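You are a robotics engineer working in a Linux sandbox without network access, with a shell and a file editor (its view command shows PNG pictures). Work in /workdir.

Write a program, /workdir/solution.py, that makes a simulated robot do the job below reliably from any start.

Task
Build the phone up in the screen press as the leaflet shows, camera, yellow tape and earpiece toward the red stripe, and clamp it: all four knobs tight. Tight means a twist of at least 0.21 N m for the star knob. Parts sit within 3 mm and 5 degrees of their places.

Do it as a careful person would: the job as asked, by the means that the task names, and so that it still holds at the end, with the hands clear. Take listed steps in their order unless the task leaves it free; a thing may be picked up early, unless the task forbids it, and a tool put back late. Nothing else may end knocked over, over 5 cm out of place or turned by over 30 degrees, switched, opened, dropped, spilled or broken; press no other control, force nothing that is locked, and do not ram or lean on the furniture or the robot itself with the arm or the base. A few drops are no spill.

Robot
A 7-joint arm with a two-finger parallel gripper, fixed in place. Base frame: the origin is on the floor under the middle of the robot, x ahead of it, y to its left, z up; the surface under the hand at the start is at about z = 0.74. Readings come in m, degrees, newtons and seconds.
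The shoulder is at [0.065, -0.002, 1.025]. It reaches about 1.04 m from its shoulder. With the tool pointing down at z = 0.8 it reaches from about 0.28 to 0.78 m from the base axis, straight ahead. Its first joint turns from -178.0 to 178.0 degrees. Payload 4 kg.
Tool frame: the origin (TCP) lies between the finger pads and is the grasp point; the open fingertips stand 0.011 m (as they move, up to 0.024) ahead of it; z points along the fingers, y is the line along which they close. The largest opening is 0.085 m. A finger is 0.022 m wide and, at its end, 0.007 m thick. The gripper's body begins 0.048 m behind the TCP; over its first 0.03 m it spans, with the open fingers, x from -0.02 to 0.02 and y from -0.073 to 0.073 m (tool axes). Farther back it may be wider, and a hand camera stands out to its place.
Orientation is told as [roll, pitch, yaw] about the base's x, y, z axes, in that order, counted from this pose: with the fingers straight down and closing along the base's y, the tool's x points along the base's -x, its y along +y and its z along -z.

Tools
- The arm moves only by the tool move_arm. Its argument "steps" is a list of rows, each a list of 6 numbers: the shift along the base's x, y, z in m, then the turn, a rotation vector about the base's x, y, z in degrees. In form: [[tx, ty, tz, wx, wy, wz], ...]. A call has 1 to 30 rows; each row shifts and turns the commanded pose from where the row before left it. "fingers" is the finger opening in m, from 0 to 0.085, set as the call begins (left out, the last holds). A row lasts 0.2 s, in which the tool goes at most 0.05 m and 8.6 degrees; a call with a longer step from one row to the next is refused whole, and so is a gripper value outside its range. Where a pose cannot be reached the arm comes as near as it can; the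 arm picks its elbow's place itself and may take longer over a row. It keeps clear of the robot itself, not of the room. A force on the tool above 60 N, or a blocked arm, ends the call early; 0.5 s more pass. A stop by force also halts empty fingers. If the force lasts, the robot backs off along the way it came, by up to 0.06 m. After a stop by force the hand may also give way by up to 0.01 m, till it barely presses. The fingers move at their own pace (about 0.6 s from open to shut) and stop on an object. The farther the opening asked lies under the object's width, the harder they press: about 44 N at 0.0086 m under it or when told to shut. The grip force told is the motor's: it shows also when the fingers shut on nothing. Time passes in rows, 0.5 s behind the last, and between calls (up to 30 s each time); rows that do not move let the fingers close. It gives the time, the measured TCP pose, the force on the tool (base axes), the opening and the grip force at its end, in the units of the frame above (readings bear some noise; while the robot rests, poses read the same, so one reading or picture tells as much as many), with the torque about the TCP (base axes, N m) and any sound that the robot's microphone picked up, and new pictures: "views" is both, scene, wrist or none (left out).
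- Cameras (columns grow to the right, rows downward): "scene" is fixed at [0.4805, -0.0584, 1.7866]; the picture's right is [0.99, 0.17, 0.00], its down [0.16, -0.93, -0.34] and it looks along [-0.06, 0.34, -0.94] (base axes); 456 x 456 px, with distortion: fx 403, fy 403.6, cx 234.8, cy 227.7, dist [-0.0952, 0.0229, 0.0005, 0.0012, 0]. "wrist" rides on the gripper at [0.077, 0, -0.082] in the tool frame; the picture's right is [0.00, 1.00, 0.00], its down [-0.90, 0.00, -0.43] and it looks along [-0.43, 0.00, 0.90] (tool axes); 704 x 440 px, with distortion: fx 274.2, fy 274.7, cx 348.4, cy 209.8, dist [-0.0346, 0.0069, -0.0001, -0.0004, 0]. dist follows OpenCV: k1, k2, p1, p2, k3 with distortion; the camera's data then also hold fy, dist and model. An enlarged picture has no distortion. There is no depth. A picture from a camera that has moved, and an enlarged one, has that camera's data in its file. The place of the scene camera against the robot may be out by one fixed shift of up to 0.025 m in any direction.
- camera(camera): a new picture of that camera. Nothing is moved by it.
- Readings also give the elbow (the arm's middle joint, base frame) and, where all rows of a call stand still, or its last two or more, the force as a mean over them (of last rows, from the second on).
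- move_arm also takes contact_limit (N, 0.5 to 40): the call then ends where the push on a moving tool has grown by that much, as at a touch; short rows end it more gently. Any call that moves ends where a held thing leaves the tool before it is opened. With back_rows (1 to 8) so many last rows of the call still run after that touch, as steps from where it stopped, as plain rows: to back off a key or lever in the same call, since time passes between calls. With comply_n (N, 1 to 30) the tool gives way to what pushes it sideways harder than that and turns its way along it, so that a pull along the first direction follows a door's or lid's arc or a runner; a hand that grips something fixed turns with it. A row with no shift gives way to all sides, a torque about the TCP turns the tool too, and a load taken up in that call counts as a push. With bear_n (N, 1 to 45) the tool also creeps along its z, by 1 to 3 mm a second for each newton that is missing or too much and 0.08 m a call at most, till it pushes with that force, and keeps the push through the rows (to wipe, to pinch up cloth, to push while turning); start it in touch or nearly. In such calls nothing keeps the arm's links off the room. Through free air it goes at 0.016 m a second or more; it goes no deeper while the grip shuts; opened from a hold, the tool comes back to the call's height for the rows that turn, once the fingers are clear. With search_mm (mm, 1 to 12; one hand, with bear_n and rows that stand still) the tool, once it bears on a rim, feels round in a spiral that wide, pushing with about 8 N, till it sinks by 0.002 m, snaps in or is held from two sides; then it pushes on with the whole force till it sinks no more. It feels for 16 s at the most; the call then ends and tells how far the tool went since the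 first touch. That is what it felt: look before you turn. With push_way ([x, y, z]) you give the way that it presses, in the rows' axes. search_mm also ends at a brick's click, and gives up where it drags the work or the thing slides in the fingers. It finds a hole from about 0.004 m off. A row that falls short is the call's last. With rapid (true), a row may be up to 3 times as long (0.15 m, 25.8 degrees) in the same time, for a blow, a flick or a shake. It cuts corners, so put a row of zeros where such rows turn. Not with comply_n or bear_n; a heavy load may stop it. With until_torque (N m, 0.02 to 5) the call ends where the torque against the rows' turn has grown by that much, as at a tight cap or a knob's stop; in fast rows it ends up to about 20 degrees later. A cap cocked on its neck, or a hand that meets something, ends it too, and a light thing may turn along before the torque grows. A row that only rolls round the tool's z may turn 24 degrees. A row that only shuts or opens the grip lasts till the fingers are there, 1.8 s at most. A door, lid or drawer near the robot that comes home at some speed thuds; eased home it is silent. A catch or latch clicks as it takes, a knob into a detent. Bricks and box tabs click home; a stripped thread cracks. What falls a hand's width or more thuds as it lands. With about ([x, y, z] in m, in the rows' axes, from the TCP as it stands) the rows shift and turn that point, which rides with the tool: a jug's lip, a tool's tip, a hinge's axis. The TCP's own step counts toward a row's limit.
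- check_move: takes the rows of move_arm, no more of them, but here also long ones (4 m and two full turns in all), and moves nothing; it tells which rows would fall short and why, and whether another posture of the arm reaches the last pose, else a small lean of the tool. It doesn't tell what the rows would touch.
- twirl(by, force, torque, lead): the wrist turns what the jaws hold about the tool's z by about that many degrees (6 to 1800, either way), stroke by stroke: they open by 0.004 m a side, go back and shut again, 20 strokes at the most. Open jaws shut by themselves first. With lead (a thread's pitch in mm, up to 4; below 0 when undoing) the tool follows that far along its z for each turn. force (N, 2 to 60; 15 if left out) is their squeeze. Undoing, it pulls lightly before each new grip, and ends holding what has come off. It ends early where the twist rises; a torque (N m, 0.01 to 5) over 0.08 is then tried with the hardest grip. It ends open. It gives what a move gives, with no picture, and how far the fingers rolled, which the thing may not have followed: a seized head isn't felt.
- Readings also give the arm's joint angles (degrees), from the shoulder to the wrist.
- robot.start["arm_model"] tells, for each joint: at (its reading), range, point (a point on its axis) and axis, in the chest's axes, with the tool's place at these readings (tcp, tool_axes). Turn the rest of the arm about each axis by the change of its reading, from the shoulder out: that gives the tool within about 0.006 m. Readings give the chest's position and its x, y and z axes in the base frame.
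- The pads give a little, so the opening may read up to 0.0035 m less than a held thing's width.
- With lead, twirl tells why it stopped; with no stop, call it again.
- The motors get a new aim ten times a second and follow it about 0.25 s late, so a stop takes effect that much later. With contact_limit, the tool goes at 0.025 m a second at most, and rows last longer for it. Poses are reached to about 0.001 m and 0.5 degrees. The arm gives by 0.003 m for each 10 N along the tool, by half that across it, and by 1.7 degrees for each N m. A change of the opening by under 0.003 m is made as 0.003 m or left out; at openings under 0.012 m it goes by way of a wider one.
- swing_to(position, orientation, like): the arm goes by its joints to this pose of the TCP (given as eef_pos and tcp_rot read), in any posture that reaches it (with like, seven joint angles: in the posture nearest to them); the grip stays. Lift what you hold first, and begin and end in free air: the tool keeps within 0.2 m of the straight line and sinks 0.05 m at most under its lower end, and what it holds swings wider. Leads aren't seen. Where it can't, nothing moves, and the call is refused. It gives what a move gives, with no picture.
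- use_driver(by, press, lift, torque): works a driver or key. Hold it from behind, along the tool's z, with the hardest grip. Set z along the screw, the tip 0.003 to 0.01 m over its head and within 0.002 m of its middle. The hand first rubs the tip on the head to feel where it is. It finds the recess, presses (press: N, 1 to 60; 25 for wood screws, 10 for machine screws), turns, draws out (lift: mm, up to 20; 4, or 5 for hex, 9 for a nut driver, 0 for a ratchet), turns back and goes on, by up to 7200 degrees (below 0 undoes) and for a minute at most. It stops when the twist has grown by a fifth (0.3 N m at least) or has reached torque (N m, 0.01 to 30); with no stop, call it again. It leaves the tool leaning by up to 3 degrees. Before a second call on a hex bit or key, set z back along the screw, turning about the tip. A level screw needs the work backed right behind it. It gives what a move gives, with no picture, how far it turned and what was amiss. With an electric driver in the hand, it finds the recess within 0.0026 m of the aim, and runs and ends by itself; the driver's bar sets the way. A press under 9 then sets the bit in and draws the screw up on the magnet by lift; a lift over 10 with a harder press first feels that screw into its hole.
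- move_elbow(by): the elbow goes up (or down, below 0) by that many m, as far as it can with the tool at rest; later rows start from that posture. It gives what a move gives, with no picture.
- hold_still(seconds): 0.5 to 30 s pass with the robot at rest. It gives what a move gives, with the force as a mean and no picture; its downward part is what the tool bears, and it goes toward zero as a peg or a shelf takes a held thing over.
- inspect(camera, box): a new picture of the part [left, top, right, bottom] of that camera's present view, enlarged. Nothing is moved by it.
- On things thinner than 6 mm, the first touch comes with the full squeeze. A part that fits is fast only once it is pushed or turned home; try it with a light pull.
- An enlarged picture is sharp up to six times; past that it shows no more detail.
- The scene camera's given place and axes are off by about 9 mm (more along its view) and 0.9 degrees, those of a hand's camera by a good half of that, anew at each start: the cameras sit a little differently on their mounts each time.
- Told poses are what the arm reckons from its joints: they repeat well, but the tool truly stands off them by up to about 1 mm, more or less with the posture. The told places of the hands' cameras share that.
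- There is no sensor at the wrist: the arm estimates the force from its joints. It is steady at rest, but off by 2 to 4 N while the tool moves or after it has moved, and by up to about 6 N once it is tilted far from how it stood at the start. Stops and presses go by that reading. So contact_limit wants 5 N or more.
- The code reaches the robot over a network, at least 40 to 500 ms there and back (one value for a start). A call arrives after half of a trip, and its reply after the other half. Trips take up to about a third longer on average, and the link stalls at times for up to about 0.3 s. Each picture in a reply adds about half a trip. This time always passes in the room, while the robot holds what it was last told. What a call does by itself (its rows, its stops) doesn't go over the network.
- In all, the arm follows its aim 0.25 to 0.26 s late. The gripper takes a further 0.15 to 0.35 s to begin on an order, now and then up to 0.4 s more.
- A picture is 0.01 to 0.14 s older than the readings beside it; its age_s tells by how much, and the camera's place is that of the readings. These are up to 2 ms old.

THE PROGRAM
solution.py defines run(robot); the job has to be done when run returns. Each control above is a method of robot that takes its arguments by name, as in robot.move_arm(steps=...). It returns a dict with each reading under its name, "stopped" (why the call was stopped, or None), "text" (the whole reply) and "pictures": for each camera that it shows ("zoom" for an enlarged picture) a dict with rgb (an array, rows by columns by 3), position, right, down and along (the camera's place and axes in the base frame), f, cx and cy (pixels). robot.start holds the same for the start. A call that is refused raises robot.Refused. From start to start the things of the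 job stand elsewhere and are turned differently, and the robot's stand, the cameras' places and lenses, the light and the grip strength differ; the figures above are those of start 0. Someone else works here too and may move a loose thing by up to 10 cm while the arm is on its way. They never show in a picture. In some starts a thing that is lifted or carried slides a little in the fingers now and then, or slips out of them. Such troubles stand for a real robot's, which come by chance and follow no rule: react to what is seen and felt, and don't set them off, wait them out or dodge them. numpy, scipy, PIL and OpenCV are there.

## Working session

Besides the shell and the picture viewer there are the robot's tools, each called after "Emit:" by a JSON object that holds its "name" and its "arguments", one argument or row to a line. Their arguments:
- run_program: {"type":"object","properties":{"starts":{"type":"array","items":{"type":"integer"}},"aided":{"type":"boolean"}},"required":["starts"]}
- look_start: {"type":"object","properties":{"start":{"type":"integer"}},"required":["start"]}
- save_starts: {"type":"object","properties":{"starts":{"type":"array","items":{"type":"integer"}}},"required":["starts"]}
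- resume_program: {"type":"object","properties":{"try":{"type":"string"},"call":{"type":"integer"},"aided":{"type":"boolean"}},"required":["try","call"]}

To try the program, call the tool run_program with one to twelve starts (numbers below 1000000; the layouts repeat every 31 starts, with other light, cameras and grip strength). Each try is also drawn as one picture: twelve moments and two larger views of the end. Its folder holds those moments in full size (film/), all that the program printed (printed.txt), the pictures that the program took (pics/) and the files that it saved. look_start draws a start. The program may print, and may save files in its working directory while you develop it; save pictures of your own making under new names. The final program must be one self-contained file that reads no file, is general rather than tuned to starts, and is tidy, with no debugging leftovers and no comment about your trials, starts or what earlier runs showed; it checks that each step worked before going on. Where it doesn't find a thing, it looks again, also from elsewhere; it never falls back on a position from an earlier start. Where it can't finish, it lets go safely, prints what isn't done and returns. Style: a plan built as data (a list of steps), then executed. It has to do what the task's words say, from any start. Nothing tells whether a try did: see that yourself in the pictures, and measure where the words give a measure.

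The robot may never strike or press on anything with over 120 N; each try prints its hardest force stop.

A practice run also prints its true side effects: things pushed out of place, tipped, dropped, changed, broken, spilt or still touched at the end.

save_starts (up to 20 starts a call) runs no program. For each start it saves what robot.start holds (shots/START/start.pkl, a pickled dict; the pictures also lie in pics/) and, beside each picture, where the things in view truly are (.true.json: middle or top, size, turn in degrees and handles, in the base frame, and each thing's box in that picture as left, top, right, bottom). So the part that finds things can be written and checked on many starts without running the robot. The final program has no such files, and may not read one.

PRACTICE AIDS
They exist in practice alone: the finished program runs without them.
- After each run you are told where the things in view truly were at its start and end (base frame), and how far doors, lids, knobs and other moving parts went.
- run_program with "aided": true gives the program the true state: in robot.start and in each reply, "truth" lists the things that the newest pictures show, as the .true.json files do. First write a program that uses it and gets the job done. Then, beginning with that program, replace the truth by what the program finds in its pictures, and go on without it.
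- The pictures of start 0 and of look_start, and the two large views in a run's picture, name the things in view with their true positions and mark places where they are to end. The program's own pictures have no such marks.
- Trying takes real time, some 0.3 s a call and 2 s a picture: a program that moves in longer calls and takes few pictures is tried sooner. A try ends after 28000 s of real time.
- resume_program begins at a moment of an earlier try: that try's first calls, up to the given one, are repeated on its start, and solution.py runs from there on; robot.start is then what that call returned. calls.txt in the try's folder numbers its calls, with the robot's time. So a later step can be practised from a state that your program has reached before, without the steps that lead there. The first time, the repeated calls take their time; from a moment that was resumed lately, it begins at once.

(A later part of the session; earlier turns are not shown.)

```bash
cd /workdir; cat src/60_bench.py; cat src/70_find.py
```

```text
# ---------------------------------------------------------------- what is known of the bench

FLAT_PARTS = {HOUSING: 1, BOARD: 1, BATTERY: 1, SCREEN: 1, PAD: 1, BAR: 2}
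ONE_WAY_PARTS = (HOUSING, BOARD, BATTERY, SCREEN)
PHONE_PARTS, SMALL_PARTS = (*ONE_WAY_PARTS, PAD), (STOP, KNOB, SPACER)
BLOBS = {STOP: (6, 110, 1400), KNOB: (10, 190, 1900), SPACER: (3, 130, 1100)}  # thickness and areas, in mm
ROUGH = {STOP: cylinder(0, 0, 15, -12, 12), KNOB: cylinder(0, 0, 17, -12, 14), SPACER: cylinder(0, 0, 12, -12, 6)}


@dataclass(eq=False)
class Thing:
    """A part. Until it is `measured`, a small part's pose tells no more than its place.

    The part with the least `doubt` is taken first. `tries` counts the attempts since it was last lifted,
    and `wound` the degrees by which a knob has been turned onto its stud.
    """
    shape: Shape
    T: np.ndarray
    measured: bool = False
    doubt: float = 0.0
    tries: int = 0
    wound: float = 0.0

    @property
    def rough(self):
        return self.shape in ROUGH and not self.measured

    @property
    def middle(self):
        return self.T[:3, 3] if self.rough else apply(self.T, self.shape.middle)

    @property
    def solids(self):
        return [ROUGH[self.shape]] if self.rough else self.shape.solids


class Bench:
    """The table, the walls beside it, the fixtures on it, the loose parts and those that are built in.

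    `duds` are places that only seemed to hold a part, and `spots` bare places to set one down on.
    `failed_grips` and `set_downs` are remembered so that a new try goes another way.
    """

    def __init__(self, shoulder):
        self.shoulder, self.level, self.outline, self.walls = shoulder, TABLE_LEVEL, None, []
        self.fixtures, self.loose, self.built = {}, [], []
        self.duds, self.spots, self.failed_grips, self.set_downs = [], [], [], []

    @property
    def press(self):
        return self.fixtures[PRESS]

    def guide(self, step):
        return next((thing for thing in self.built if thing.shape is step.guide), Thing(PRESS, self.press))

    def vacant(self, step):
        """The seats of a step that have no part yet."""
        return [T for T in (self.guide(step).T @ place for place in step.seats)
                if not any(thing.shape is step.shape and gap(thing.T[:3, 3], T[:3, 3]) < 0.02 for thing in self.built)]

    def inland(self, points):
        """How far points lie inside the table's edge."""
        T, half = self.outline
        return (half - np.abs(apply(inv(T), points)[..., :2])).min(-1)

    def off_leaflet(self, point):
        """How far a place is from where the leaflet stands."""
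        place = apply(inv(self.fixtures[LEAFLET]), point)[:2] if LEAFLET in self.fixtures else np.ones(2)
        return np.linalg.norm(np.maximum(np.abs(place - [0, 0.13]) - [0.21, 0.13], 0))

    def bodies(self, but=None):
        fixed = [(solid, T) for shape, T in self.fixtures.items() for solid in shape.solids]
        return fixed + [(solid, thing.T) for thing in self.built + self.loose
                        if thing is not but and not thing.rough for solid in thing.solids]

    def firm(self, but=None):
        """The obstacles that must not be touched."""
        result = [Box(pose(p=(0, 0, self.level - 1)), np.array([3, 3, 1.0]))] + self.walls
        for shape, T in self.fixtures.items():
            if shape is LEAFLET:
                result += boxes([block(-216, 216, 0, 345, -40, 3)], T @ LEAFLET_LEAN)
                result += boxes([block(-216, 216, 160, 260, 0, 150), block(-216, 216, 10, 260, 0, 6)], T)
            else:
                result += boxes(shape.solids, T)
        for thing in self.built + [thing for thing in self.loose if thing.shape in FLAT_PARTS]:
            if thing is not but:
                result += boxes(thing.solids, thing.T)
        return result

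    def movable(self, but=None):
        return [box for thing in self.loose if thing is not but and thing.shape in SMALL_PARTS
                for box in boxes(thing.solids, thing.T)]

    def ground(self, point):
        """The height of what a thing at this place lies on."""
        heights = [self.level]
        supports = [(shape, T) for shape, T in self.fixtures.items() if shape is not LEAFLET]
        supports += [(thing.shape, thing.T) for thing in self.built if thing.shape in FLAT_PARTS]
        for shape, T in supports:
            for box in boxes(shape.solids, T) if gap(T[:3, 3], point) < shape.radius else ():
                if box.half[:2].min() > 8 * MM and (np.abs(apply(inv(box.T), point))[:2] < box.half[:2]).all():
                    heights.append(box.T[2, 3] + box.half[2])
        return max(heights)

    def chart(self, views, middle, half, cell=2 * MM, height=14 * MM, screens=()):
        """A chart of a place, and which of its cells are free table top."""
        leaflet = placed(LEAFLET, self.fixtures[LEAFLET]) if LEAFLET in self.fixtures else []
        chart = Chart(views, np.r_[middle[:2], self.level + height], half, cell, leaflet + list(screens))
        near = np.linalg.norm((chart.points - self.shoulder)[..., :2], axis=-1) < REACH
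        if self.outline is None:
            self.find_table(chart)
        return chart, near & chart.seen & (self.inland(chart.points) > -12 * MM)

    def find_table(self, chart):
        """Find the table's outline, and the walls along its far sides."""
        T, half = chart.rectangle(chart.shares['table'] - 1.5 * chart.shares['wall'] - 0.2 * chart.seen)
        if half.min() < 0.1:
            raise Trouble('the table is not in sight')
        self.outline, self.walls = (T, half), []
        for side in range(4):
            edge = T @ flat(0, 0, 0, 90 * side) @ flat(half[side % 2], 0)
            beyond = chart.seen & chart.inside(edge @ flat(0.05, 0), 40, half[1 - side % 2] / MM)
            if chart.shares['wall'][beyond].sum() > 0.5 * beyond.sum() and apply(inv(edge), self.shoulder)[0] < -0.3:
                self.walls.append(Box(edge @ flat(0.5, 0), np.array([0.5, 2, 2])))

    def find_fixtures(self, views):
        chart, free = self.chart(views, self.shoulder, REACH + 0.1, 2.5 * MM)
        for shape in (LEAFLET, PRESS, TRAY, RACK):
            T, score = chart.find(shape.pattern, free)
            if score > 0.6 and not (shape is PRESS and PRESS in self.fixtures):
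                T[2, 3] = self.level + (PRESS_HEIGHT * MM if shape is PRESS else 0)
                if shape is not PRESS:
                    T = fit(shape, T, views, (10, 5, 2), belief(T, (8, 8, 0.1), (0.01, 0.01, 3)), self.bodies()).T
                self.fixtures[shape] = T
                taken = (T @ flat(0, 0.5), 215, 500) if shape is LEAFLET else (T, 95, 66)
                free &= ~chart.inside(*taken)

    def find_flat(self, shape, chart, free, but=None):
        """The likeliest place of a flat part in a chart, or None."""
        for thing in self.built + self.loose:
            if thing.shape in FLAT_PARTS and thing is not but:
                free = free & ~chart.inside(thing.T, *(thing.shape.points.max(0)[:2] / MM + 7))
        T, score = chart.find(shape.pattern, free & (self.inland(chart.points) > 0.02))
        T[2, 3] = self.level + REST_HEIGHT * MM
        return Thing(shape, T) if score > 0.6 else None

    def missing(self, shape):
        """How many parts of a shape are not accounted for."""
        return FLAT_PARTS.get(shape, 4) - sum(thing.shape is shape for thing in self.built + self.loose)

    def add_blobs(self, shape, chart, paint, ground, bare):
        """List the blobs of paint with the size of a small part and ground around them, as far as parts are missing."""
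        core, least, most = BLOBS[shape]
        mask = cv2.morphologyEx(np.uint8(paint > 0.5), cv2.MORPH_OPEN, disc(core * MM / chart.cell))
        thick = cv2.erode(mask, disc((core + 4) * MM / chart.cell))
        count, labels = cv2.connectedComponents(mask)
        found = []
        for blob in (labels == k for k in range(1, count)):
            middle, area = chart.points[blob].mean(0), blob.sum() * (chart.cell / MM) ** 2
            away = np.linalg.norm(chart.points - middle, axis=-1) / MM
            ring = (away > 21) & (away < 27) & bare
            quality = (paint[blob].mean() * ground[ring].sum() / max(ring.sum(), 1)
                       * min(self.inland(middle) / 0.03 + 0.7, 1)
                       * 0.75 ** sum(kind is shape and gap(place, middle) < 0.02 for kind, place in self.duds))
            listed = any(gap(thing.middle, middle) < 17 * MM for thing in self.loose
                         if thing.shape is shape or (thing.shape, shape) == (KNOB, SPACER))
            if least < area < most and away[blob].max() < 35 and quality > 0.35 and not listed:
                found.append((quality * (1 if thick[blob].any() else 0.65), middle))
        for quality, middle in sorted(found, key=lambda blob: -blob[0])[:max(self.missing(shape), 0)]:
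            floor = self.ground(middle)
            in_the_way = floor > self.level + REST_HEIGHT * MM
            self.loose.append(Thing(shape, flat(*middle[:2], floor + 12 * MM), doubt=1 - quality - in_the_way))

    def find_small(self, chart, free):
        """Add the small parts that lie on the table, the tray or the rack."""
        bare = ~chart.inside(self.press, 99, 70) & ~chart.inside(self.press, 118, 15)
        for thing in self.built + self.loose:
            if thing.shape in FLAT_PARTS:
                bare &= ~chart.inside(thing.T, *(thing.shape.points.max(0)[:2] / MM + 4))
        for shape in SMALL_PARTS:
            paint = chart.shares[SMALL_PAINTS[shape][0]] * (free & bare)
            if shape is KNOB:  # what shows beyond the table's edge may be as dark as a knob
                paint *= self.inland(chart.points) > 0
            self.add_blobs(shape, chart, paint, chart.shares['ground'] + chart.shares['blue'], bare)

    def find_strays(self, shape, views):
        """Add the small parts of a shape that have fallen on the press or on the parts that wait on the tray."""
        alike = [thing for thing in self.built + self.loose
                 if thing.shape is shape or (thing in self.loose and thing.shape in (HOUSING, BOARD, BATTERY, KNOB))]
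        screens = [(solid, thing.T) for thing in alike for solid in thing.solids]
        for place in (self.fixtures[fixture] for fixture in (PRESS, TRAY) if fixture in self.fixtures):
            if self.missing(shape) > 0:
                chart, free = self.chart(views, place[:3, 3], 0.17, height=0.032, screens=screens)
                paint = chart.shares['dim' if shape is KNOB else SMALL_PAINTS[shape][0]] * free
                self.add_blobs(shape, chart, paint, 0.6 * (1 - paint), free)

    def refresh(self, views, middle, half=0.14):
        """Bring the list of the small parts about a place up to date."""
        for thing in [thing for thing in self.loose if thing.shape in SMALL_PARTS and gap(thing.middle, middle) < half]:
            spot, _ = self.chart(views, thing.middle, 9 * MM, height=thing.middle[2] - self.level)
            if spot.seen.all() and sum(spot.shares[paint] for paint in SMALL_PAINTS[thing.shape]).mean() < 0.25:
                self.loose.remove(thing)
        self.find_small(*self.chart(views, middle, half))

    def strike_doubles(self, thing):
        """Strike off the other entries that stand for the same part."""
        self.loose = [other for other in self.loose if other is thing or other.shape is not thing.shape
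                      or np.linalg.norm(other.middle - thing.middle) > 8 * MM]

    def find_parts(self, views):
        """List anew all parts that are not built in, and the bare spots to set one down on."""
        chart, free = self.chart(views, self.shoulder, REACH)
        self.loose = []
        for shape in FLAT_PARTS:
            home = self.fixtures.get(RACK if shape is BAR else TRAY)
            tried = np.any([chart.inside(pose(p=place), 25, 25) for kind, place in self.duds if kind is shape], 0)
            areas = [free & ~tried & (home is None or chart.inside(home, 150, 150)), free & ~tried, free]
            for _ in range(self.missing(shape)):
                thing = next(filter(None, (self.find_flat(shape, chart, area) for area in areas)), None)
                self.loose += [thing] if thing else []
        self.find_small(chart, free)
        for shape in {TRAY, RACK} & set(self.fixtures):
            for ledge in boxes(shape.solids[1:], self.fixtures[shape]):
                free &= ~chart.inside(ledge.T, *ledge.half[:2] / MM + 5)
        room = np.maximum(*(cv2.distanceTransform(cv2.medianBlur(np.uint8(free & (chart.shares[paint] > 0.5)), 5),
                                                  cv2.DIST_L2, 5) for paint in ('table', 'wood')))
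        self.spots = [(point, space) for point, space in zip(chart.points[::10, ::10].reshape(-1, 3),
                                                             room[::10, ::10].ravel() * chart.cell) if space > 0.03]

    def awkwardness(self, point, space):
        """How bad a place is for a part to lie on, given the free space around it."""
        return (abs(gap(point, self.shoulder) - 0.53) * 2 + max(0.08 - space, 0) * 10
                + max(0.2 - self.off_leaflet(point), 0) * 2 + max(0.12 - self.inland(point), 0) * 3)

    def ways_out(self, thing):
        """A few shifts with nothing in their way, those first that take a part to a better place."""
        body = apply(thing.T, part_skin(thing.shape))
        body = body[body[:, 2] > body[:, 2].min() + 2 * MM]
        tall = [box for box in self.firm(thing) + self.movable(thing) if box.T[2, 3] + box.half[2] > body[:, 2].min()]
        now = clearance(body, tall)

        def cost(way):
            jammed = now - min(clearance(body + share * way, tall) for share in (0.15, 0.4, 0.7))
            return self.awkwardness(thing.middle + way, clearance(body + way, tall, 0.08)) + 200 * max(jammed, 0)

        ways = sorted(circle(0, 0, 28, 0, 24), key=cost)[:3] + sorted(circle(0, 0, 8, 0, 12), key=cost)
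        return [way for way in ways if clearance(body + way, tall) > min(now, 0) - 1 * MM] or ways

    def bare_spots(self, thing):
        """A few places to set a part down on, with room for the hand on all sides, the best first."""
        def cost(spot):
            point, space = spot
            space = min([space] + [gap(point, other.middle) - other.shape.radius
                                   for other in self.loose if other is not thing])
            return self.awkwardness(point, space) + 0.3 * gap(point, self.press[:3, 3]) + 0.2 * gap(point, thing.middle)

        chosen = []
        for point, _ in sorted(self.spots, key=cost):
            if len(chosen) < 4 and all(gap(point, other) > 0.05 for other in chosen):
                chosen.append(np.r_[point[:2], self.ground(point)])
        return chosen


class Finder(Scout):
    """Finds a part and measures how it lies."""

    def close_up(self, thing, border=0.006):
        if thing.shape in SMALL_PARTS:
            return self.arm.zoom(thing.middle + rect(-22, 22, -22, 22, 0), 0)
        return self.arm.zoom(apply(thing.T, thing.shape.points), border)

    def find(self, shape):
        """A loose part of this shape, measured."""
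        bench, sweeps = self.bench, [0.52, 0.64, 0.42]
        while True:
            things = [thing for thing in bench.loose if thing.shape is shape]
            if things:
                hand = self.arm.T[:3, 3]
                thing = min(things, key=lambda each: each.doubt + 0.3 * each.tries + gap(each.middle, hand) / 4)
                if self.examine(thing):
                    return thing
            elif sweeps:
                views = self.sweep(sweeps.pop(0)) + self.peer()
                bench.find_parts(views)
                if shape in SMALL_PARTS:
                    bench.find_strays(shape, views)
            else:
                raise Hopeless('the part is nowhere in sight')

    def examine(self, thing):
        """Measure a part, or else strike it off the list; tells whether it is there."""
        try:
            if self.examine_small(thing) if thing.shape in SMALL_PARTS else self.examine_flat(thing):
                return True
        except Blocked as trouble:
            print(f'looking for a part: {trouble}')
        if thing in self.bench.loose:
            self.bench.loose.remove(thing)
            self.bench.duds.append((thing.shape, thing.middle))
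        return False

    def examine_small(self, thing):
        """Measure a small part and its close neighbours; tells whether it is there."""
        bench, views = self.bench, {thing: []}
        for count in range(1, 5):
            self.look_at(thing.middle, (0.17, 0.21), views[thing])
            if count == 1:
                bench.refresh([self.arm.picture()], thing.middle)
                if thing not in bench.loose:
                    return False
                views.update({other: [] for other in bench.loose
                              if other.rough and gap(other.middle, thing.middle) < 0.05})
            for each in views:
                views[each].append(self.close_up(each))
            if count > 1 and self.identify(thing, views[thing], 0.06 if count < 4 else 0):
                for other in list(views)[1:]:
                    self.identify(other, views[other], 0.03)
                bench.strike_doubles(thing)
                return True
        return False

    def identify(self, thing, views, lead):
        """Set a small part's pose from its pictures, if they leave no doubt of it."""
        bench, shape = self.bench, thing.shape
        result, ahead = recognise(shape, views, thing.middle, bench.ground, bench.bodies(thing))
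        if result.score < 0.6 or ahead < lead:
            return False
        T, rest = result.T, rest_of(shape, result.T)[0]
        if apart(T, rest)[1] < 5:
            foot = lowest(shape, rest)
            rest = shifted(rest, Z * np.clip(bench.ground(foot) - foot[2], -1.5 * MM, 1.5 * MM))
            prior = belief(rest, (2, 2, 0.03), (0.05, 0.05, 5))
            T = fit(shape, rest, views, (1, 0.5), prior, bench.bodies(thing), 0.5).T
        thing.T, thing.measured = canonical(shape, T), True
        return True

    def examine_flat(self, thing):
        """Look for a flat part where its colours show, where it was last and around there; tells if it is seen."""
        bench, last = self.bench, thing.T
        self.look_at(thing.middle, (0.22, 0.26))
        found = bench.find_flat(thing.shape, *bench.chart([self.arm.picture()], thing.middle, 0.19), thing)
        places = [(last, 0.04)] + [(shifted(last, bench.press[:3, :3] @ way), 0.04) for way in circle(0, 0, 52, 0, 6)]
        if found:
            places.insert(thing.measured, (found.T, 0.02))
        for number, (place, border) in enumerate(places):
            thing.T, views = place, []
            for count in range(1, 5 if number < 2 else 4):
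                if number or count > 1:
                    self.look_at(thing.middle, (0.19, 0.23), views)
                views.append(self.close_up(thing, border))
                T = self.place_flat(thing, views, 0.7 if count < 3 else 0.55) if count > 1 else None
                if T is not None:
                    thing.T, thing.measured = self.laid(thing.shape, T, views, bench.bodies(thing)), True
                    return True
        thing.T = last
        return False

    def place_flat(self, thing, views, needed):
        """A flat part's pose in its pictures, or None. It lies level as a rule, but may have fallen askew."""
        bench, shape, others, firm = self.bench, thing.shape, self.bench.bodies(thing), self.bench.firm(thing)
        twins = [other.middle for other in bench.built + bench.loose if other.shape is shape and other is not thing]

        def guess(height, yaw):
            return flat(*thing.middle[:2], bench.level + height * MM, yaw_of(thing.T) + yaw)

        def worth(result):
            taken = any(np.linalg.norm(apply(result.T, shape.middle) - twin) < 8 * MM for twin in twins)
            return 0 if taken or clearance(apply(result.T, part_skin(shape)), firm) < -4.5 * MM else result.trust

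        starts = [guess(height, yaw) for height in (REST_HEIGHT, WOOD_HEIGHT, 0) for yaw in (0, 180)]
        fits = [locate(shape, T, views, 8, belief(T, (6, 6, 3), (3, 3, 6)), others, (-3, 0, 3))
                for T in starts + [thing.T] * thing.measured]
        levels = [(bench.ground(thing.middle + way) - bench.level) / MM for way in circle(0, 0, 40, 0, 8)]
        for lie in lies(shape):
            if max(map(worth, fits)) < 0.72:
                askew = product(np.arange(min(levels), max(levels) + 25, 8), range(-24, 25, 3))
                fits += hunt(shape, [guess(height, yaw) @ lie for height, yaw in askew], views, 30, others)
        best = max(fits, key=worth)
        way = facing(shape, best.T, views, others) if shape in ONE_WAY_PARTS else 1
        return best.T @ flat(0, 0, 0, 90 - 90 * way) if way and worth(best) > needed else None

    def laid(self, shape, T, views, others):
        """A flat part's pose, made level and set on its support where it is close to that."""
        level = min((self.bench.level + height * MM for height in (REST_HEIGHT, WOOD_HEIGHT, 0)),
                    key=lambda z: abs(z - T[2, 3]))
        if angle(T[:3, 2], Z) > 2 or abs(level - T[2, 3]) > 1.5 * MM:
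            return T
        T = flat(*T[:2, 3], level, heading(T[:3, 0]))
        return fit(shape, T, views, (1, 0.5), belief(T, (2, 2, 0.03), (0.02, 0.02, 3)), others, 0.5).T
```

```bash
cd /workdir; cat src/75_choose.py; cat src/55_grips.py
```

```text
# ---------------------------------------------------------------- choosing a grip

APPROACH, STEEPEST = 0.035, 53
WIDE_PLAY, NARROW_PLAY, CLOSE_PLAY = 12 * MM, 6 * MM, 4 * MM


@dataclass
class Move:
    """How a part is picked up, and where it goes: by way of a `gate` to its seat, or down again to be gripped anew."""
    grip: np.ndarray
    width: float
    play: float
    goal: np.ndarray
    gate: np.ndarray = None

    @property
    def final(self):
        return self.gate is not None


def shallow(shape, grip, width):
    """Whether a grip catches so little of a flat part that the fingertips have to bear on what is beside it."""
    way = grip[:3, 2].round()
    return shape in FLAT_PARTS and ((apply(grip, fingertip(width) * Z) - shape.points) @ way).max() < 4.5 * MM


def squeeze(shape, width):
    """How far under a part's width the fingers are sent. A stop held by two corners pops out of a hard grip."""
    return 3.2 * MM if shape is STOP and width > 25 * MM else 9 * MM


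def headroom(T, openings, obstacles):
    """How far a tool pose must be raised for the hand to be clear of the obstacles."""
    points = apply(T, np.vstack([hand_skin(opening) for opening in openings]))
    lifts = np.arange(0, 20, 0.5) * MM
    return next((by for by in lifts if clearance(points + by * Z, obstacles, MM) > 0.7 * MM), np.inf)


class Chooser:
    """Chooses the move that takes a measured part nearest to its seat."""

    def __init__(self, chain, bench, thing, step):
        self.chain, self.bench, self.thing, self.step = chain, bench, thing, step
        self.firm, self.movable = bench.firm(thing), bench.movable(thing)
        self.spots = bench.bare_spots(thing)

    def reached(self, T, way):
        return all(self.chain.posture(shifted(T, share * way), 1) is not None for share in (0, 1))

    @staticmethod
    def swept(T, width, play, way):
        opened = apply(T, hand_skin(width + play))
        return np.vstack([apply(T, hand_skin(width))] + [opened + share * way for share in (0, 0.25, 0.5, 1)])

    def picking(self, grip, width):
        """What it costs to pick the part up by a grip, and how far to open; None if it cannot be done."""
        T = self.thing.T @ grip
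        way, options = -APPROACH * T[:3, 2], []
        failed = sum(4 for other in self.bench.failed_grips if np.less(apart(T, other), (0.012, 20)).all())
        if self.reached(T, way):
            plays = [CLOSE_PLAY] if shallow(self.thing.shape, grip, width) else [WIDE_PLAY, NARROW_PLAY]
            for cost, play in enumerate(plays):
                points = self.swept(T, width, play, way)
                if clearance(points, self.firm, 2 * MM) > 0.9 * MM:
                    crowded = 2 - clearance(points, self.movable, 2 * MM) / MM
                    options.append((cost / 2 + failed + crowded, play))
                    if crowded < 0.01:
                        break
        return min(options, default=None)

    def gate(self, goal, grip):
        """Where the part waits on its way to a seat, or None. The phone's parts stay low and pass between the studs."""
        shape, press = self.thing.shape, self.bench.press
        if shape not in PHONE_PARTS:
            return shifted(goal, (self.step.entry + 18) * MM * Z)
        near = np.sign(apply(inv(press), self.thing.middle)[0]) * (0.05 + shape.points[:, 0].max())
        for gate in (pose(goal[:3, :3], apply(press, [x, 0, 0.033])) for x in (near, -near)):
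            joints = self.chain.posture(gate @ grip, 1)
            if joints is not None and np.abs(joints - self.chain.posture(goal @ grip)).max() < 60:
                return gate

    def seating(self, grip, width):
        """A seat for the part, turned so that the hand can set it in by this grip, and its gate; or None.

        The far bar goes in first, so that the other need not be carried over it.
        """
        places = self.bench.vacant(self.step)
        if self.thing.shape is BAR:
            places = [max(places, key=lambda place: gap(place[:3, 3], self.thing.middle))]
        goals = [place @ flat(0, 0, 0, yaw) for place in places for yaw in self.step.yaws]
        goals = [goal for goal in goals if self.reached(goal @ grip, 0.05 * Z)]
        for goal in sorted(goals, key=lambda goal: np.abs(self.chain.posture(goal @ grip)[4:7:2]).sum()):
            T, gate = goal @ grip, self.gate(goal, grip)
            if self.thing.shape in FLAT_PARTS:
                free = headroom(T, (width, width + NARROW_PLAY), self.firm) < min(self.step.entry + 9, 15) * MM
            else:
                points = self.swept(T, width, NARROW_PLAY, 0.03 * Z)
                free = clearance(points, self.firm + self.movable, 2 * MM) > 1.2 * MM
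            if free and gate is not None:
                return goal, gate

    def resting(self, grip, width, up, height):
        """A pose over a bare spot, with this direction up, that the hand can let the part go in, or None.

        The part lies crosswise to the arm there, since the hand leans best to its sides.
        """
        shape, R = self.thing.shape, aligning(up, Z)
        across = heading(R @ (Z if abs(up[2]) < 0.93 else grip[:3, 2]))
        for spot, side in product(self.spots, (90, -90, 65, -65)):
            turned = turn(Z, heading(spot - self.bench.shoulder) + side - across) @ R
            goal = pose(turned, np.r_[(spot - turned @ shape.middle)[:2], spot[2] + height])
            way = -APPROACH * (goal @ grip)[:3, 2]
            if self.reached(goal @ grip, way):
                points = np.vstack([self.swept(goal @ grip, width, NARROW_PLAY, way),
                                    apply(goal, part_skin(shape)) + 2 * MM * Z])
                if clearance(points, self.firm + self.movable, 2 * MM) > 0.9 * MM:
                    return goal, None

    def candidates(self, grips):
        """Rows of a cost, a grip's index, the part's direction that is to be up and its height when let go."""
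        shape, T = self.thing.shape, self.thing.T
        floor = min(self.bench.ground(self.thing.middle + 0.015 * way) for way in (X, -X, Y, -Y))
        usable = np.flatnonzero((grips.leans(T[2, :3]) < STEEPEST)
                                & (grips.lowest(T[2, :3], NARROW_PLAY) > floor - T[2, 3] + 0.9 * MM))
        grips = grips[usable]
        base = grips.weakness + (grips.leans(T[2, :3]) / 30) ** 2
        final = grips.leans(Z) < self.step.lean
        if shape is KNOB:
            final &= np.linalg.norm(grips.poses[:, :2, 3], axis=1) < 0.5 * MM
        rows = [np.c_[base + (grips.leans(Z) / 15) ** 2, usable, np.zeros((len(usable), 4))][final]]
        now = rest_of(shape, T)[1] if shape in RESTS else 0
        for up, count, tumble, margin in set_downs(shape) if shape in RESTS else ():
            touching = -(shape.points @ up).min()
            height = np.maximum(touching, 1.5 * MM - grips.lowest(up, NARROW_PLAY))
            fall = (height - touching) / MM
            risk = (tumble / 25) ** 2 + fall / 3 + np.maximum(12 + 2 * fall - margin, 0)
            idle = (count >= now > 0) * (1 + len(self.bench.set_downs))
            cost = base + (grips.leans(up) / 30) ** 2 + risk + 8 * (1 + count + idle)
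            for axis, before in self.bench.set_downs:
                cost = cost + 4 * (np.abs(grips.poses[:, :3, 1] @ axis) > 0.9) * (angle(up, before) < 15)
            good = (grips.leans(up) < STEEPEST) & (fall < 6)
            rows.append(np.c_[cost, usable, np.tile(up, (len(usable), 1)), height][good])
        rows = np.vstack(rows)
        return rows[rows[:, 0].argsort()]

    def choose(self):
        """The best move, or None if the part cannot be gripped where it lies."""
        grips, picks, misses = grips_of(self.thing.shape), {}, Counter()
        least, best = np.inf, None
        for cost, k, *up, height in self.candidates(grips):
            k, final = int(k), not any(up)
            if cost >= least or (best and len(picks) > 2500):
                break
            if k not in picks:
                picks[k] = self.picking(grips.poses[k], grips.widths[k])
            if picks[k] and cost + picks[k][0] < least and misses[k] < 6:
                grip, width = grips.poses[k], grips.widths[k]
                end = self.seating(grip, width) if final else self.resting(grip, width, np.array(up), height)
                misses[k] += not end
                if end:
                    least, best = cost + picks[k][0], Move(grip, width, picks[k][1], *end)
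        return best


# ---------------------------------------------------------------- how the parts can be held

@dataclass
class Grips:
    """Poses of the tool in a part's frame, the part's width at each and how weak a hold that is."""
    poses: np.ndarray
    widths: np.ndarray
    weakness: np.ndarray

    def __add__(self, other):
        return Grips(*(np.concatenate(pair) for pair in zip(vars(self).values(), vars(other).values())))

    def __getitem__(self, some):
        return Grips(self.poses[some], self.widths[some], self.weakness[some])

    def leans(self, up):
        """How far the tool leans with this direction of the part up."""
        return np.degrees(np.arccos(np.clip(-self.poses[:, :3, 2] @ up, -1, 1)))

    def lowest(self, up, play):
        """The level of the fingertips' lowest corner along this direction, shut or opened by `play`."""
        x, y, z, origin = np.abs(self.poses[:, :3, 0] @ up), np.abs(self.poses[:, :3, 1] @ up), \
            self.poses[:, :3, 2] @ up, self.poses[:, :3, 3] @ up
        return np.minimum(*(origin + z * fingertip(opening) - x * 11 * MM - y * (opening / 2 + 7.5 * MM)
                            for opening in (self.widths, self.widths + play)))


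def grips_at(axis, way, points, width, weakness):
    """The grips that close along `axis`, point along `way` and have the fingertips at the points (mm)."""
    poses = [pose(R, point * MM - way * fingertip(width * MM))
             for R in (np.column_stack([np.cross(y, way), y, way]) for y in (axis, -axis)) for point in points]
    return Grips(np.array(poses).reshape(-1, 4, 4), np.full(len(poses), width * MM), np.tile(weakness, 2))


def slanted_grips(axis, width, corner, across, along, weakness=0.0):
    """Grips from all sides on a patch (mm) that both pads can press."""
    spots = np.array(corner) + [a * np.array(across) + b * np.array(along)
                                for a, b in product(np.linspace(0, 1, 7), np.linspace(0, 1, 13))]
    axis, middle, grips = unit(axis), spots.mean(0), []
    depth, aside = np.array(list(product(np.arange(-1, 10), (0, -3, 3, -6, 6)))).T[:, :, None]
    for way in (turn(axis, spin) @ (-Z if abs(axis[2]) < 0.5 else X) for spin in range(0, 360, 5)):
        side = np.cross(axis, way)
        share = (((spots - middle) @ way < depth - 1) & (np.abs((spots - middle) @ side - aside) < 10.5)).mean(1)
        scant = np.maximum(4 - depth[:, 0] + ((spots - middle) @ way).min(), 0)
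        cost = weakness + 6 * (1 - share) ** 2 + 1.5 * scant + np.abs(aside[:, 0]) / 8 + np.abs(depth[:, 0] - 7) / 10
        grips.append(grips_at(axis, way, (middle + depth * way + aside * side)[share > 0.3], width, cost[share > 0.3]))
    return sum(grips[1:], grips[0])


def edge_grips(axis, width, length, top, deepest=-6.5, middle=0.0, weakness=0.0):
    """Grips from above on two edges (mm) of a flat part. The deeper, the farther it can slide and still be held."""
    spots = [(aside, tips) for aside in (0, 6, -6, 14, -14, 26, -26, 40, -40) if abs(aside) < length / 2 - 6
             for tips in np.arange(top - 1.5, deepest - 0.1, -0.5)]
    points = np.array([(middle + aside) * np.abs(np.cross(axis, Z)) + tips * Z for aside, tips in spots])
    cost = np.array([weakness + abs(aside) / 10 + abs(top - tips - 11.5) / 2 for aside, tips in spots])
    some = [grips_at(axis, turn(axis, lean) @ -Z, points, width, cost + abs(lean) / 5) for lean in (0, -15, 15)]
    return sum(some[1:], some[0])


@lru_cache(maxsize=None)
def grips_of(shape):
    if shape is STOP:
        return (slanted_grips(Y, 21, (-6, 4.5, 0), (9, 0, 0), (0, 0, 12))
                + slanted_grips(X, 21, (4.5, -6, 0), (0, 9, 0), (0, 0, 12))
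                + slanted_grips((1, -1, 0), 29.7, (4.5, 4.5, 0), (0, 0, 0), (0, 0, 12), 0.5)
                + slanted_grips(Z, 23, (-1.8, -1.8, 2), (3.6, 0, 0), (0, 3.6, 0), 6))
    if shape is SPACER:
        return sum((slanted_grips(turn(Z, spin) @ X, 19, (0, 0, 0), (0, 0, 0), (0, 0, 10))
                    for spin in range(0, 180, 15)), slanted_grips(Z, 10, (-6, -6, 5), (12, 0, 0), (0, 12, 0), 1))
    if shape is KNOB:
        some = [slanted_grips(turn(Z, spin) @ X, 28.5, (0, 0, 9), (0, 0, 0), (0, 0, 10.5))
                for spin in range(0, 180, 30)]
        return sum(some[1:], some[0])
    if shape is BOARD:
        return (edge_grips(X, 36.8, 50, 1.2) + edge_grips(Y, 50, 36.8, 1.2, weakness=0.5)
                + edge_grips(Y, 44, 23, 3.9, 1.7, -5))
    if shape is BATTERY:
        return edge_grips(X, 56.4, 50, 4.5) + edge_grips(Y, 50, 56.4, 4.5, weakness=0.5)
    if shape is BAR:
        upright, sides = edge_grips(X, 10, 120, 20, 2), [pose(turn(Y, 90 * k), (-0.01 * k, 0, 0.005)) for k in (1, -1)]
        return sum((replace(upright, poses=side @ upright.poses) for side in sides), edge_grips(X, 20, 120, 10))
    half_x, half_y, top = shape.points.max(0) / MM
    return edge_grips(Y, 2 * half_y, 2 * half_x, top)
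```

```bash
cd /workdir; cat src/80_work.py
```

```text
# ---------------------------------------------------------------- picking up and setting in

YIELD, FREE_TWIST = 0.3 * MM, 0.08


@dataclass
class Held:
    """A part in the fingers: its pose in the tool's frame, and the tool's pose where it was picked up."""
    thing: Thing
    T: np.ndarray
    width: float
    source: np.ndarray

    @property
    def shape(self):
        return self.thing.shape


class Handler(Finder):
    """Picks parts up and puts them down."""

    def pick(self, thing, move):
        """Grip a measured part and lift it."""
        arm, bench, shape = self.arm, self.bench, thing.shape
        arm.fingers(move.width + move.play)
        self.travel(thing.T @ move.grip @ pose(p=-APPROACH * Z))
        prior = belief(thing.T, (2, 2, 0.03), (0.03, 0.03, 0.03 if shape is SPACER else 2))
        result = locate(shape, thing.T, [self.close_up(thing)], 4, prior, bench.bodies(thing))
        if result.score < 0.4 or apart(result.T, thing.T)[0] > 3 * MM:
            thing.measured = False
            raise Trouble('the part is not where it was')
        thing.T = result.T
        T = thing.T @ move.grip
        arm.line(T @ pose(p=-10 * MM * Z), 0.01, contact_limit=10)
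        arm.line(T, 2 * MM, contact_limit=8)
        if apart(arm.T, T)[0] > 2 * MM:
            arm.line(T @ pose(p=-APPROACH * Z))
            raise Trouble('the fingers met something on their way to the part')
        if shallow(shape, move.grip, move.width):
            arm.shift(-3.5 * MM * Z, 0.5 * MM, contact_limit=5)
        arm.fingers(move.width - squeeze(shape, move.width))
        off = difference(inv(arm.T) @ thing.T, inv(move.grip)) * [1, 0, 1, 0, 1, 0]
        self.held = Held(thing, nudged(inv(move.grip), off), move.width, arm.T)
        bench.loose.remove(thing)
        self.regard(True)
        if not arm.shift(0.012 * Z, 0.004, contact_limit=20):
            raise Trouble('the part is stuck')
        arm.shift(0.018 * Z, 0.01)
        thing.tries = 0

    def regard(self, fresh=False):
        """Measure how the part sits in the fingers.

        One picture shows well where a part is across the line of sight, but poorly how far off
        it is. So its height is taken as it was, unless it has slid, and then it has slid downward.
        """
        arm, held = self.arm, self.held
        if abs(arm.opening - held.width + 1.5 * MM) > 3.5 * MM or arm.reading['gripper_force'] < 3:
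            raise Slip('the part is not in the fingers')
        arm.rest()
        shape, large = SQUASHED_PAD if held.shape is PAD else held.shape, held.shape in FLAT_PARTS
        views, others = [arm.zoom(apply(arm.T @ held.T, shape.points), 0.012)], self.bench.bodies()
        T, across = arm.T @ held.T, arm.T[:3, 1]
        ahead = unit(np.cross(across, Z))
        axes = np.column_stack([ahead, across, np.cross(ahead, across)])

        def near(start, spread, prior):
            prior, yaws = (spinning(prior), SPINS[KNOB] - 30) if shape is KNOB else (prior, (0,))
            return locate(shape, start, views, spread, prior, others, yaws, axes.T[:2])

        result = near(T, 4, belief(T, (3, 1, 0.03), (0.15, 0.1, 1) if large else (0.3, 0.7, 0.7), axes))
        moved = not fresh and abs((result.T - T)[:3, 3] @ ahead) > 1 * MM
        if moved or result.score < 0.6:
            prior = belief(T, (2 if large else 0.3, 1, 5), (1, 15, 2), axes)
            slides = [*product((0, -4, -8, 4), (0, -7, 7)), *product([0], (22, -22, 40, -40))]
            starts = [nudged(T, np.r_[axes[:, 2] * sunk * MM, across * np.radians(tip)]) for sunk, tip in slides]
            slid = best_of(near(start, 6, prior) for start in starts)
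            if slid.score > result.score + (-0.1 if moved else 0.15):
                result = slid
        if result.score > 0.42:
            held.T = inv(arm.T) @ result.T
        if result.score <= 0.42 or angle(held.T[:3, 2], (inv(held.source) @ held.thing.T)[:3, 2]) > 25:
            raise Trouble('the part does not sit in the fingers as it should')
        return result

    def let_go(self, way=None):
        arm, held = self.arm, self.held
        held.thing.T, self.held = arm.T @ held.T, None
        arm.fingers(max(held.width + NARROW_PLAY, arm.opening))
        arm.shift(-APPROACH * arm.T[:3, 2] if way is None else way, 0.008)

    def lay_down(self, T):
        """Lower the hand to a pose, or till the part touches, and leave the part there to be measured anew."""
        arm, thing = self.arm, self.held.thing
        arm.line(shifted(T, 9 * MM * Z), 0.005, contact_limit=10)
        arm.line(T, 1 * MM, contact_limit=5)
        self.let_go()
        if thing.shape in SMALL_PARTS:
            thing.T, thing.measured, thing.doubt = pose(p=thing.middle), False, -1.0
        self.bench.loose.append(thing)

    def set_down(self, goal):
        """Put the held part on a bare spot."""
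        self.travel(shifted(goal @ inv(self.held.T), 0.02 * Z))
        self.regard()
        self.lay_down(goal @ inv(self.held.T))

    def put_back(self):
        """Return the held part to where it was picked up."""
        arm, source = self.arm, self.held.source
        arm.shift(Z * max(self.bench.level + 0.115 - arm.T[2, 3], 0), 0.01)
        self.travel(shifted(source, 0.03 * Z))
        self.lay_down(source)

    def drag(self, thing, way, spin=0.0):
        """Press on a part with the shut fingers and draw it along."""
        arm, obstacles = self.arm, self.bench.firm(thing)
        top = np.r_[thing.middle[:2], apply(thing.T, thing.shape.points)[:, 2].max()]
        if thing.shape in FLAT_PARTS:
            top = thing.middle + Z / (2 * np.abs(thing.T[2, :3]) / np.ptp(thing.shape.points, axis=0)).max()
        options, tips = [], self.leanings(top, (0, 15, -15, 30, 40))
        for (tip, lean), yaw, ahead in product(tips, range(0, 360, 30), (0, 6 * MM)):
            R = tip @ turn(Z, yaw + heading(self.bench.press[:3, 0])) @ DOWN
            corners = rect(-11, 11, -7.5, 7.5, fingertip(0) / MM) @ R.T
            T = pose(R, top + ahead * unit(way) - corners[corners[:, 2] < corners[:, 2].min() + 2 * MM].mean(0))
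            stops = [shifted(T, by) for by in (0.05 * Z, 0 * Z, way / 2, way)]
            postures = [arm.chain.posture(stop, 1) for stop in stops]
            if all(joints is not None for joints in postures):
                room = clearance(np.vstack([apply(stop, hand_skin(0)) for stop in stops]), obstacles, 4 * MM)
                cost = (ahead / 6 - room) / MM + lean / 15 + np.abs(postures[0] - arm.joints).max() / 200
                options += [(cost, len(options), T)] * bool(room > 0)
        if not options:
            raise Trouble('the hand has no room at the part')
        T = min(options)[2]
        arm.fingers(0)
        self.travel(shifted(T, 0.05 * Z))
        arm.line(shifted(T, 4 * MM * Z), 0.01, contact_limit=8)
        arm.line(shifted(T, -6 * MM * Z), 1 * MM, contact_limit=5)
        end = nudged(arm.aim, np.r_[way, 0, 0, np.radians(spin)])
        arm.rows(rows_between(arm.aim, end, np.linalg.norm(way) / 14, 1) + [REST] * 2, bear_n=6)
        arm.shift(0.05 * Z, 0.008)

    def dislodge(self, thing, step):
        """Draw a part that cannot be gripped to a better place; a flat part to one where it can."""
        start, ways = thing.T, self.bench.ways_out(thing)

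        def frees(way):
            thing.T = shifted(start, way)
            return Chooser(self.arm.chain, self.bench, thing, step).choose()

        way = next(filter(frees, ways if thing.shape in FLAT_PARTS else ()), ways[0])
        thing.T = start
        self.drag(thing, way)
        self.bench.loose.remove(thing)
        thing.T = shifted(start, way)
        self.look_after(thing)

    def look_after(self, thing):
        """Look where a part has got to that has left the fingers."""
        bench, place = self.bench, apply(thing.T, thing.shape.middle)
        if thing.shape in FLAT_PARTS:
            thing.T, thing.measured, thing.doubt = flat(*place[:2], bench.ground(place), yaw_of(thing.T)), False, -1.0
            bench.loose.append(thing)
        else:
            self.look_at(np.r_[place[:2], bench.level], (0.28, 0.24))
            views = [self.arm.picture()]
            bench.refresh(views, place, 0.22)
            bench.find_strays(thing.shape, views)


# ---------------------------------------------------------------- setting parts in

class Worker(Handler):
    """Does the steps of the plan."""

    def sight(self, guide):
        """The pose of the press or of a part built in, as the camera sees it from here."""
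        view = self.arm.zoom(apply(guide.T, guide.shape.points))
        others = [(solid, thing.T) for thing in self.bench.built if thing is not guide for solid in thing.solids]
        others += placed(self.held.shape, self.arm.T @ self.held.T) if self.held else []
        result = fit(guide.shape, guide.T, [view], (2.5, 1.5, 0.8, 0.5),
                     belief(guide.T, (1, 1, 0.2), (0.05, 0.05, 0.3)), others)
        return result.T if result.score > 0.5 else guide.T

    def bring(self, move):
        """Carry the held part over its seat."""
        self.travel(move.gate @ inv(self.held.T))
        if self.held.shape in PHONE_PARTS:
            self.regard()
            self.arm.line(shifted(move.goal, Z * (move.gate - move.goal)[2, 3]) @ inv(self.held.T), 0.015)

    def line_up(self, step, goal):
        """Hold the part right over its seat; tells the tool's pose at the seat and how high it must stay over that."""
        arm, bench, held, guide = self.arm, self.bench, self.held, self.bench.guide(step)
        for count in range(6):
            self.regard()
            goal = step.nearest(goal, arm.T @ held.T)
            T = self.sight(guide) @ inv(guide.T) @ goal @ inv(held.T)
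            drop = step.thread * MM
            if held.shape in FLAT_PARTS:
                drop = headroom(T, (arm.opening, held.width + NARROW_PLAY), bench.firm())
            if drop == np.inf:
                raise Trouble('the hand has no room at the seat')
            over = shifted(T, max((step.entry + 3.5) * MM, drop) * Z)
            within = (0.4 + 0.1 * count) * step.margin * MM
            if count and arm.misses(over) < within and abs((over - arm.T)[2, 3]) < 1.5 * MM:
                break
            arm.settle(over, 0.35 * step.margin * MM)
        return T, drop

    def lower(self, level, push):
        """Sink to a level in short steps, giving way to a sloping rim; tells how far over it the hand was held up."""
        arm, give = self.arm, push * YIELD
        while True:
            lag = arm.T[:3, 3] - arm.aim[:3, 3]
            left = arm.aim[2, 3] - level + give
            if lag[2] > max(give, 2 * MM):
                arm.rest()
                lag = arm.T[:3, 3] - arm.aim[:3, 3]
            if lag[2] > max(give, 2 * MM) or left < 1 * MM:
                return arm.T[2, 3] - level
            aside = lag * [1, 1, 0] * (lag[2] > 1.2 * MM)
            if not arm.shift(aside - min(left, 2.5 * MM) * Z, 1.3 * MM):
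                return arm.T[2, 3] - level

    def set_in(self, step, goal):
        """Lower the held part into its seat and let it go."""
        arm, held = self.arm, self.held
        for _ in range(4):
            T, drop = self.line_up(step, goal)
            level, allowed = T[2, 3] + drop, max(0.4 * (step.entry * MM - drop), 2.5 * MM)
            push = step.push if drop <= step.thread * MM else 0
            if self.lower(level, push) > allowed and held.shape not in PHONE_PARTS:
                arm.rows([REST] * 3, bear_n=10, search_mm=3)
                self.lower(level, push)
            self.regard()
            if (arm.T @ held.T - goal)[2, 3] - drop < allowed:
                break
            arm.shift(Z * (T[2, 3] + (step.entry + 8) * MM - arm.aim[2, 3]), 0.004)
        else:
            raise Trouble('the part does not go into its seat')
        if step.thread:
            held.thing.wound = self.twirl(step.thread / 2 / LEAD * 360, FREE_TWIST)[1]
        self.let_go(0.04 * Z)

    def twirl(self, degrees, torque):
        """Screw a knob down; tells whether the twist rose to the torque, and how far the fingers rolled."""
        arm, rolled = self.arm, 0.0
        for _ in range(4):
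            by = float(min(degrees - rolled, 1800))
            reading = arm.note(arm.robot.twirl(by=by, force=15, torque=torque, lead=LEAD))
            arm.aim = arm.T
            rolled += abs(reading.get('fingers rolled', degrees))
            if reading['stopped'] or rolled > degrees - 100:
                break
        return 'twist' in str(reading['stopped']), rolled

    def measure(self, thing, step, goal, views):
        """The fit of a part that was let go over its seat. A flat part may ride on a rim or face the wrong way."""
        shape = thing.shape
        starts = [goal] if shape is not KNOB else [shifted(goal, lift * MM * Z) for lift in (1, 4, 7)]
        for way in np.r_[goal[:3, :2].T, -goal[:3, :2].T] if shape in PHONE_PARTS else ():
            slope = step.entry * MM / np.ptp(apply(goal, shape.points) @ way)
            starts.append(nudged(goal, np.r_[way * 2 * MM + Z * step.entry * MM / 2, np.cross(way, Z) * slope]))
        prior = belief(goal, (3, 3, 3), (5, 5, 60 if shape is KNOB else 3))
        others, yaws = self.bench.bodies(thing), SPINS[KNOB] if shape is KNOB else (0,)
        best = max((locate(shape, T, views, 2.5, prior, others, yaws) for T in starts), key=lambda result: result.trust)
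        if shape in ONE_WAY_PARTS and facing(shape, best.T, views, others) < 0:
            best.T = best.T @ flat(0, 0, 0, 180)
        return best

    def inspect(self, thing, step, goal):
        """Look at a part from a few sides; tells whether it sits in its seat, or None if it is not seen there."""
        bench, shape, views = self.bench, thing.shape, []
        for count in range(1, 5):
            if count > 1:
                self.look_at(apply(goal, shape.middle), (0.19, 0.23), views)
            press = self.sight(Thing(PRESS, bench.press))
            views.append(self.arm.zoom(apply(goal, shape.points), 0.012))
            views[-1].T = bench.press @ inv(press) @ views[-1].T
            if count > 1:
                result = self.measure(thing, step, goal, views)
                if result.trust > 0.5 and step.holds(goal, result.T):
                    thing.T = shifted(step.nearest(goal, result.T), (result.T - goal)[:3, 3] * [1, 1, shape is KNOB])
                    return True
                if result.trust > 0.5 and count > 2:
                    thing.T = result.T
                    return False

    def check(self, thing, step, goal):
        """See to it that a part sits in its seat, and list it as built in."""
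        bench, thing.T = self.bench, goal
        bench.built.append(thing)
        seated = self.inspect(thing, step, goal)
        for _ in range(4):
            if seated is False and step.thread and gap(thing.T[:3, 3], goal[:3, 3]) < 3 * MM:
                self.turn_knob(thing, 720, FREE_TWIST)
                seated = self.inspect(thing, step, goal)
        if seated:
            return bench.set_downs.clear()
        bench.built.remove(thing)
        if seated is None:
            self.look_after(thing)
        else:
            bench.loose.append(thing)
        raise Trouble('the part does not sit in its seat')

    def coax(self, thing, step, goal):
        """Draw a flat part that rides on a rim into its seat."""
        if not step.holds(goal, thing.T):
            d = difference(goal, thing.T)
            self.drag(thing, (d[:3] + unit(d[:3] * [1, 1, 0]) * 1.5 * MM) * [1, 1, 0], np.degrees(d[5]))
        self.bench.loose.remove(thing)
        self.check(thing, step, goal)

    def carry(self, thing, step, move):
        """Make a move, and see where the part ends."""
        self.bench.failed_grips.append(thing.T @ move.grip)
        try:
            self.pick(thing, move)
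            if move.final:
                self.bring(move)
                self.set_in(step, move.goal)
            else:
                self.bench.set_downs.append((move.grip[:3, 1], move.goal[2, :3]))
                self.set_down(step.nearest(move.goal, move.goal @ move.grip @ self.held.T))
        except Slip:
            if self.held:
                self.let_go(0.05 * Z)
            if not move.final or gap(thing.T[:3, 3], move.goal[:3, 3]) > 0.015:
                self.look_after(thing)
                raise
        self.bench.failed_grips.pop()
        if move.final:
            self.check(thing, step, move.goal)

    def advance(self, step):
        """Take one part of a step to its seat, or to where it can be gripped better."""
        thing = self.find(step.shape)
        thing.tries += 1
        if thing.tries > 12:
            raise Hopeless('the part cannot be got hold of')
        goal = step.nearest(self.bench.vacant(step)[0], thing.T)
        slides = thing.shape is not PAD and thing.tries < 6 and np.less(apart(thing.T, goal), (0.045, 20)).all()
        if thing.shape in PHONE_PARTS and (slides or step.holds(goal, thing.T)):
            return self.coax(thing, step, goal)
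        move = thing.tries != 8 and Chooser(self.arm.chain, self.bench, thing, step).choose()
        return self.carry(thing, step, move) if move else self.dislodge(thing, step)

    def free_hand(self):
        if self.held:
            thing = self.held.thing
            try:
                self.put_back()
            except Slip:
                self.let_go(0.05 * Z)
                self.look_after(thing)

    def fit_parts(self, step):
        for _ in range(8 + 8 * len(step.seats)):
            try:
                self.free_hand()
                self.advance(step)
            except Hopeless:
                raise
            except Trouble as trouble:
                print(f'{step.name}: {trouble}; trying again')
            if not self.bench.vacant(step):
                return
        raise Trouble('too many tries')

    def turn_knob(self, knob, degrees, torque):
        """Turn a knob that sits on its stud; tells whether it held against the torque."""
        arm, R = self.arm, turn(Z, heading(self.outward(knob.middle)) - 90) @ DOWN
        T = pose(R, apply(knob.T, [0, 0, 5 * MM + fingertip(0.0285)]))
        arm.fingers(0.042)
        self.travel(shifted(T, 0.03 * Z))
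        arm.line(T, 0.005, contact_limit=10)
        if apart(arm.T, T)[0] > 3 * MM:
            arm.shift(0.03 * Z)
            raise Trouble('the fingers met something on their way to the knob')
        held, rolled = self.twirl(degrees, torque)
        left = knob.T[2, 3] - (self.bench.press @ KNOBS.seats[0])[2, 3]
        knob.T, knob.wound = shifted(knob.T, -Z * min(rolled / 360 * LEAD * MM, left)), knob.wound + rolled
        arm.shift(0.03 * Z, 0.01)
        return held and rolled < 35

    def free_turn(self, knob, goal, step):
        """How far a knob can be run down freely. The count of its turns is trusted if the pictures bear it out."""
        seen, counted = (knob.T - goal)[2, 3] / MM, step.knobs.thread - knob.wound / 360 * LEAD
        left = counted if abs(counted - seen) < 0.75 else seen - 0.45
        return max(left - step.gap, 0) / LEAD * 360

    def clamp(self, step):
        bench = self.bench
        seats = [bench.press @ step.knobs.seats[k] for k in (0, 2, 1, 3)]
        knobs = [min(bench.built, key=lambda thing: (thing.shape is not KNOB, apart(thing.T, T)[0])) for T in seats]
        for torque in step.torques:
            turns = [step.turn + self.free_turn(knob, T, step) for knob, T in zip(knobs, seats)]
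            try:
                if all([self.turn_knob(knob, degrees, torque) for knob, degrees in zip(knobs, turns)]):
                    break
            except Trouble as trouble:
                print(f'{step.name}: {trouble}; trying again')
        else:
            raise Trouble('the knobs do not get tight')
        if not all(self.inspect(knob, replace(step.knobs, thread=0), T) for knob, T in zip(knobs, seats)):
            raise Trouble('a knob is tight, but not seen to bear on its spacer')

    def do(self, step):
        {Surveying: self.take_stock, Fitting: self.fit_parts, Clamping: self.clamp}[type(step)](step)

    def take_stock(self, step):
        for left in range(step.tries - 1, -1, -1):
            try:
                return self.survey()
            except Trouble as trouble:
                if not left:
                    raise
                print(f'{step.name}: {trouble}; trying again')

    def retire(self):
        """Put down what is held and take the hand clear."""
        try:
            self.free_hand()
            self.travel(self.aloft(heading(self.outward(self.arm.T[:3, 3])), 0.45))
        except (Trouble, self.arm.robot.Refused) as trouble:
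            print(f'going clear: {trouble}')
            if self.held:
                self.lay_down(shifted(self.arm.T, Z * (self.bench.level + 0.03 - self.arm.T[2, 3])))
            self.arm.shift(0.08 * Z, 0.01, contact_limit=10)
```

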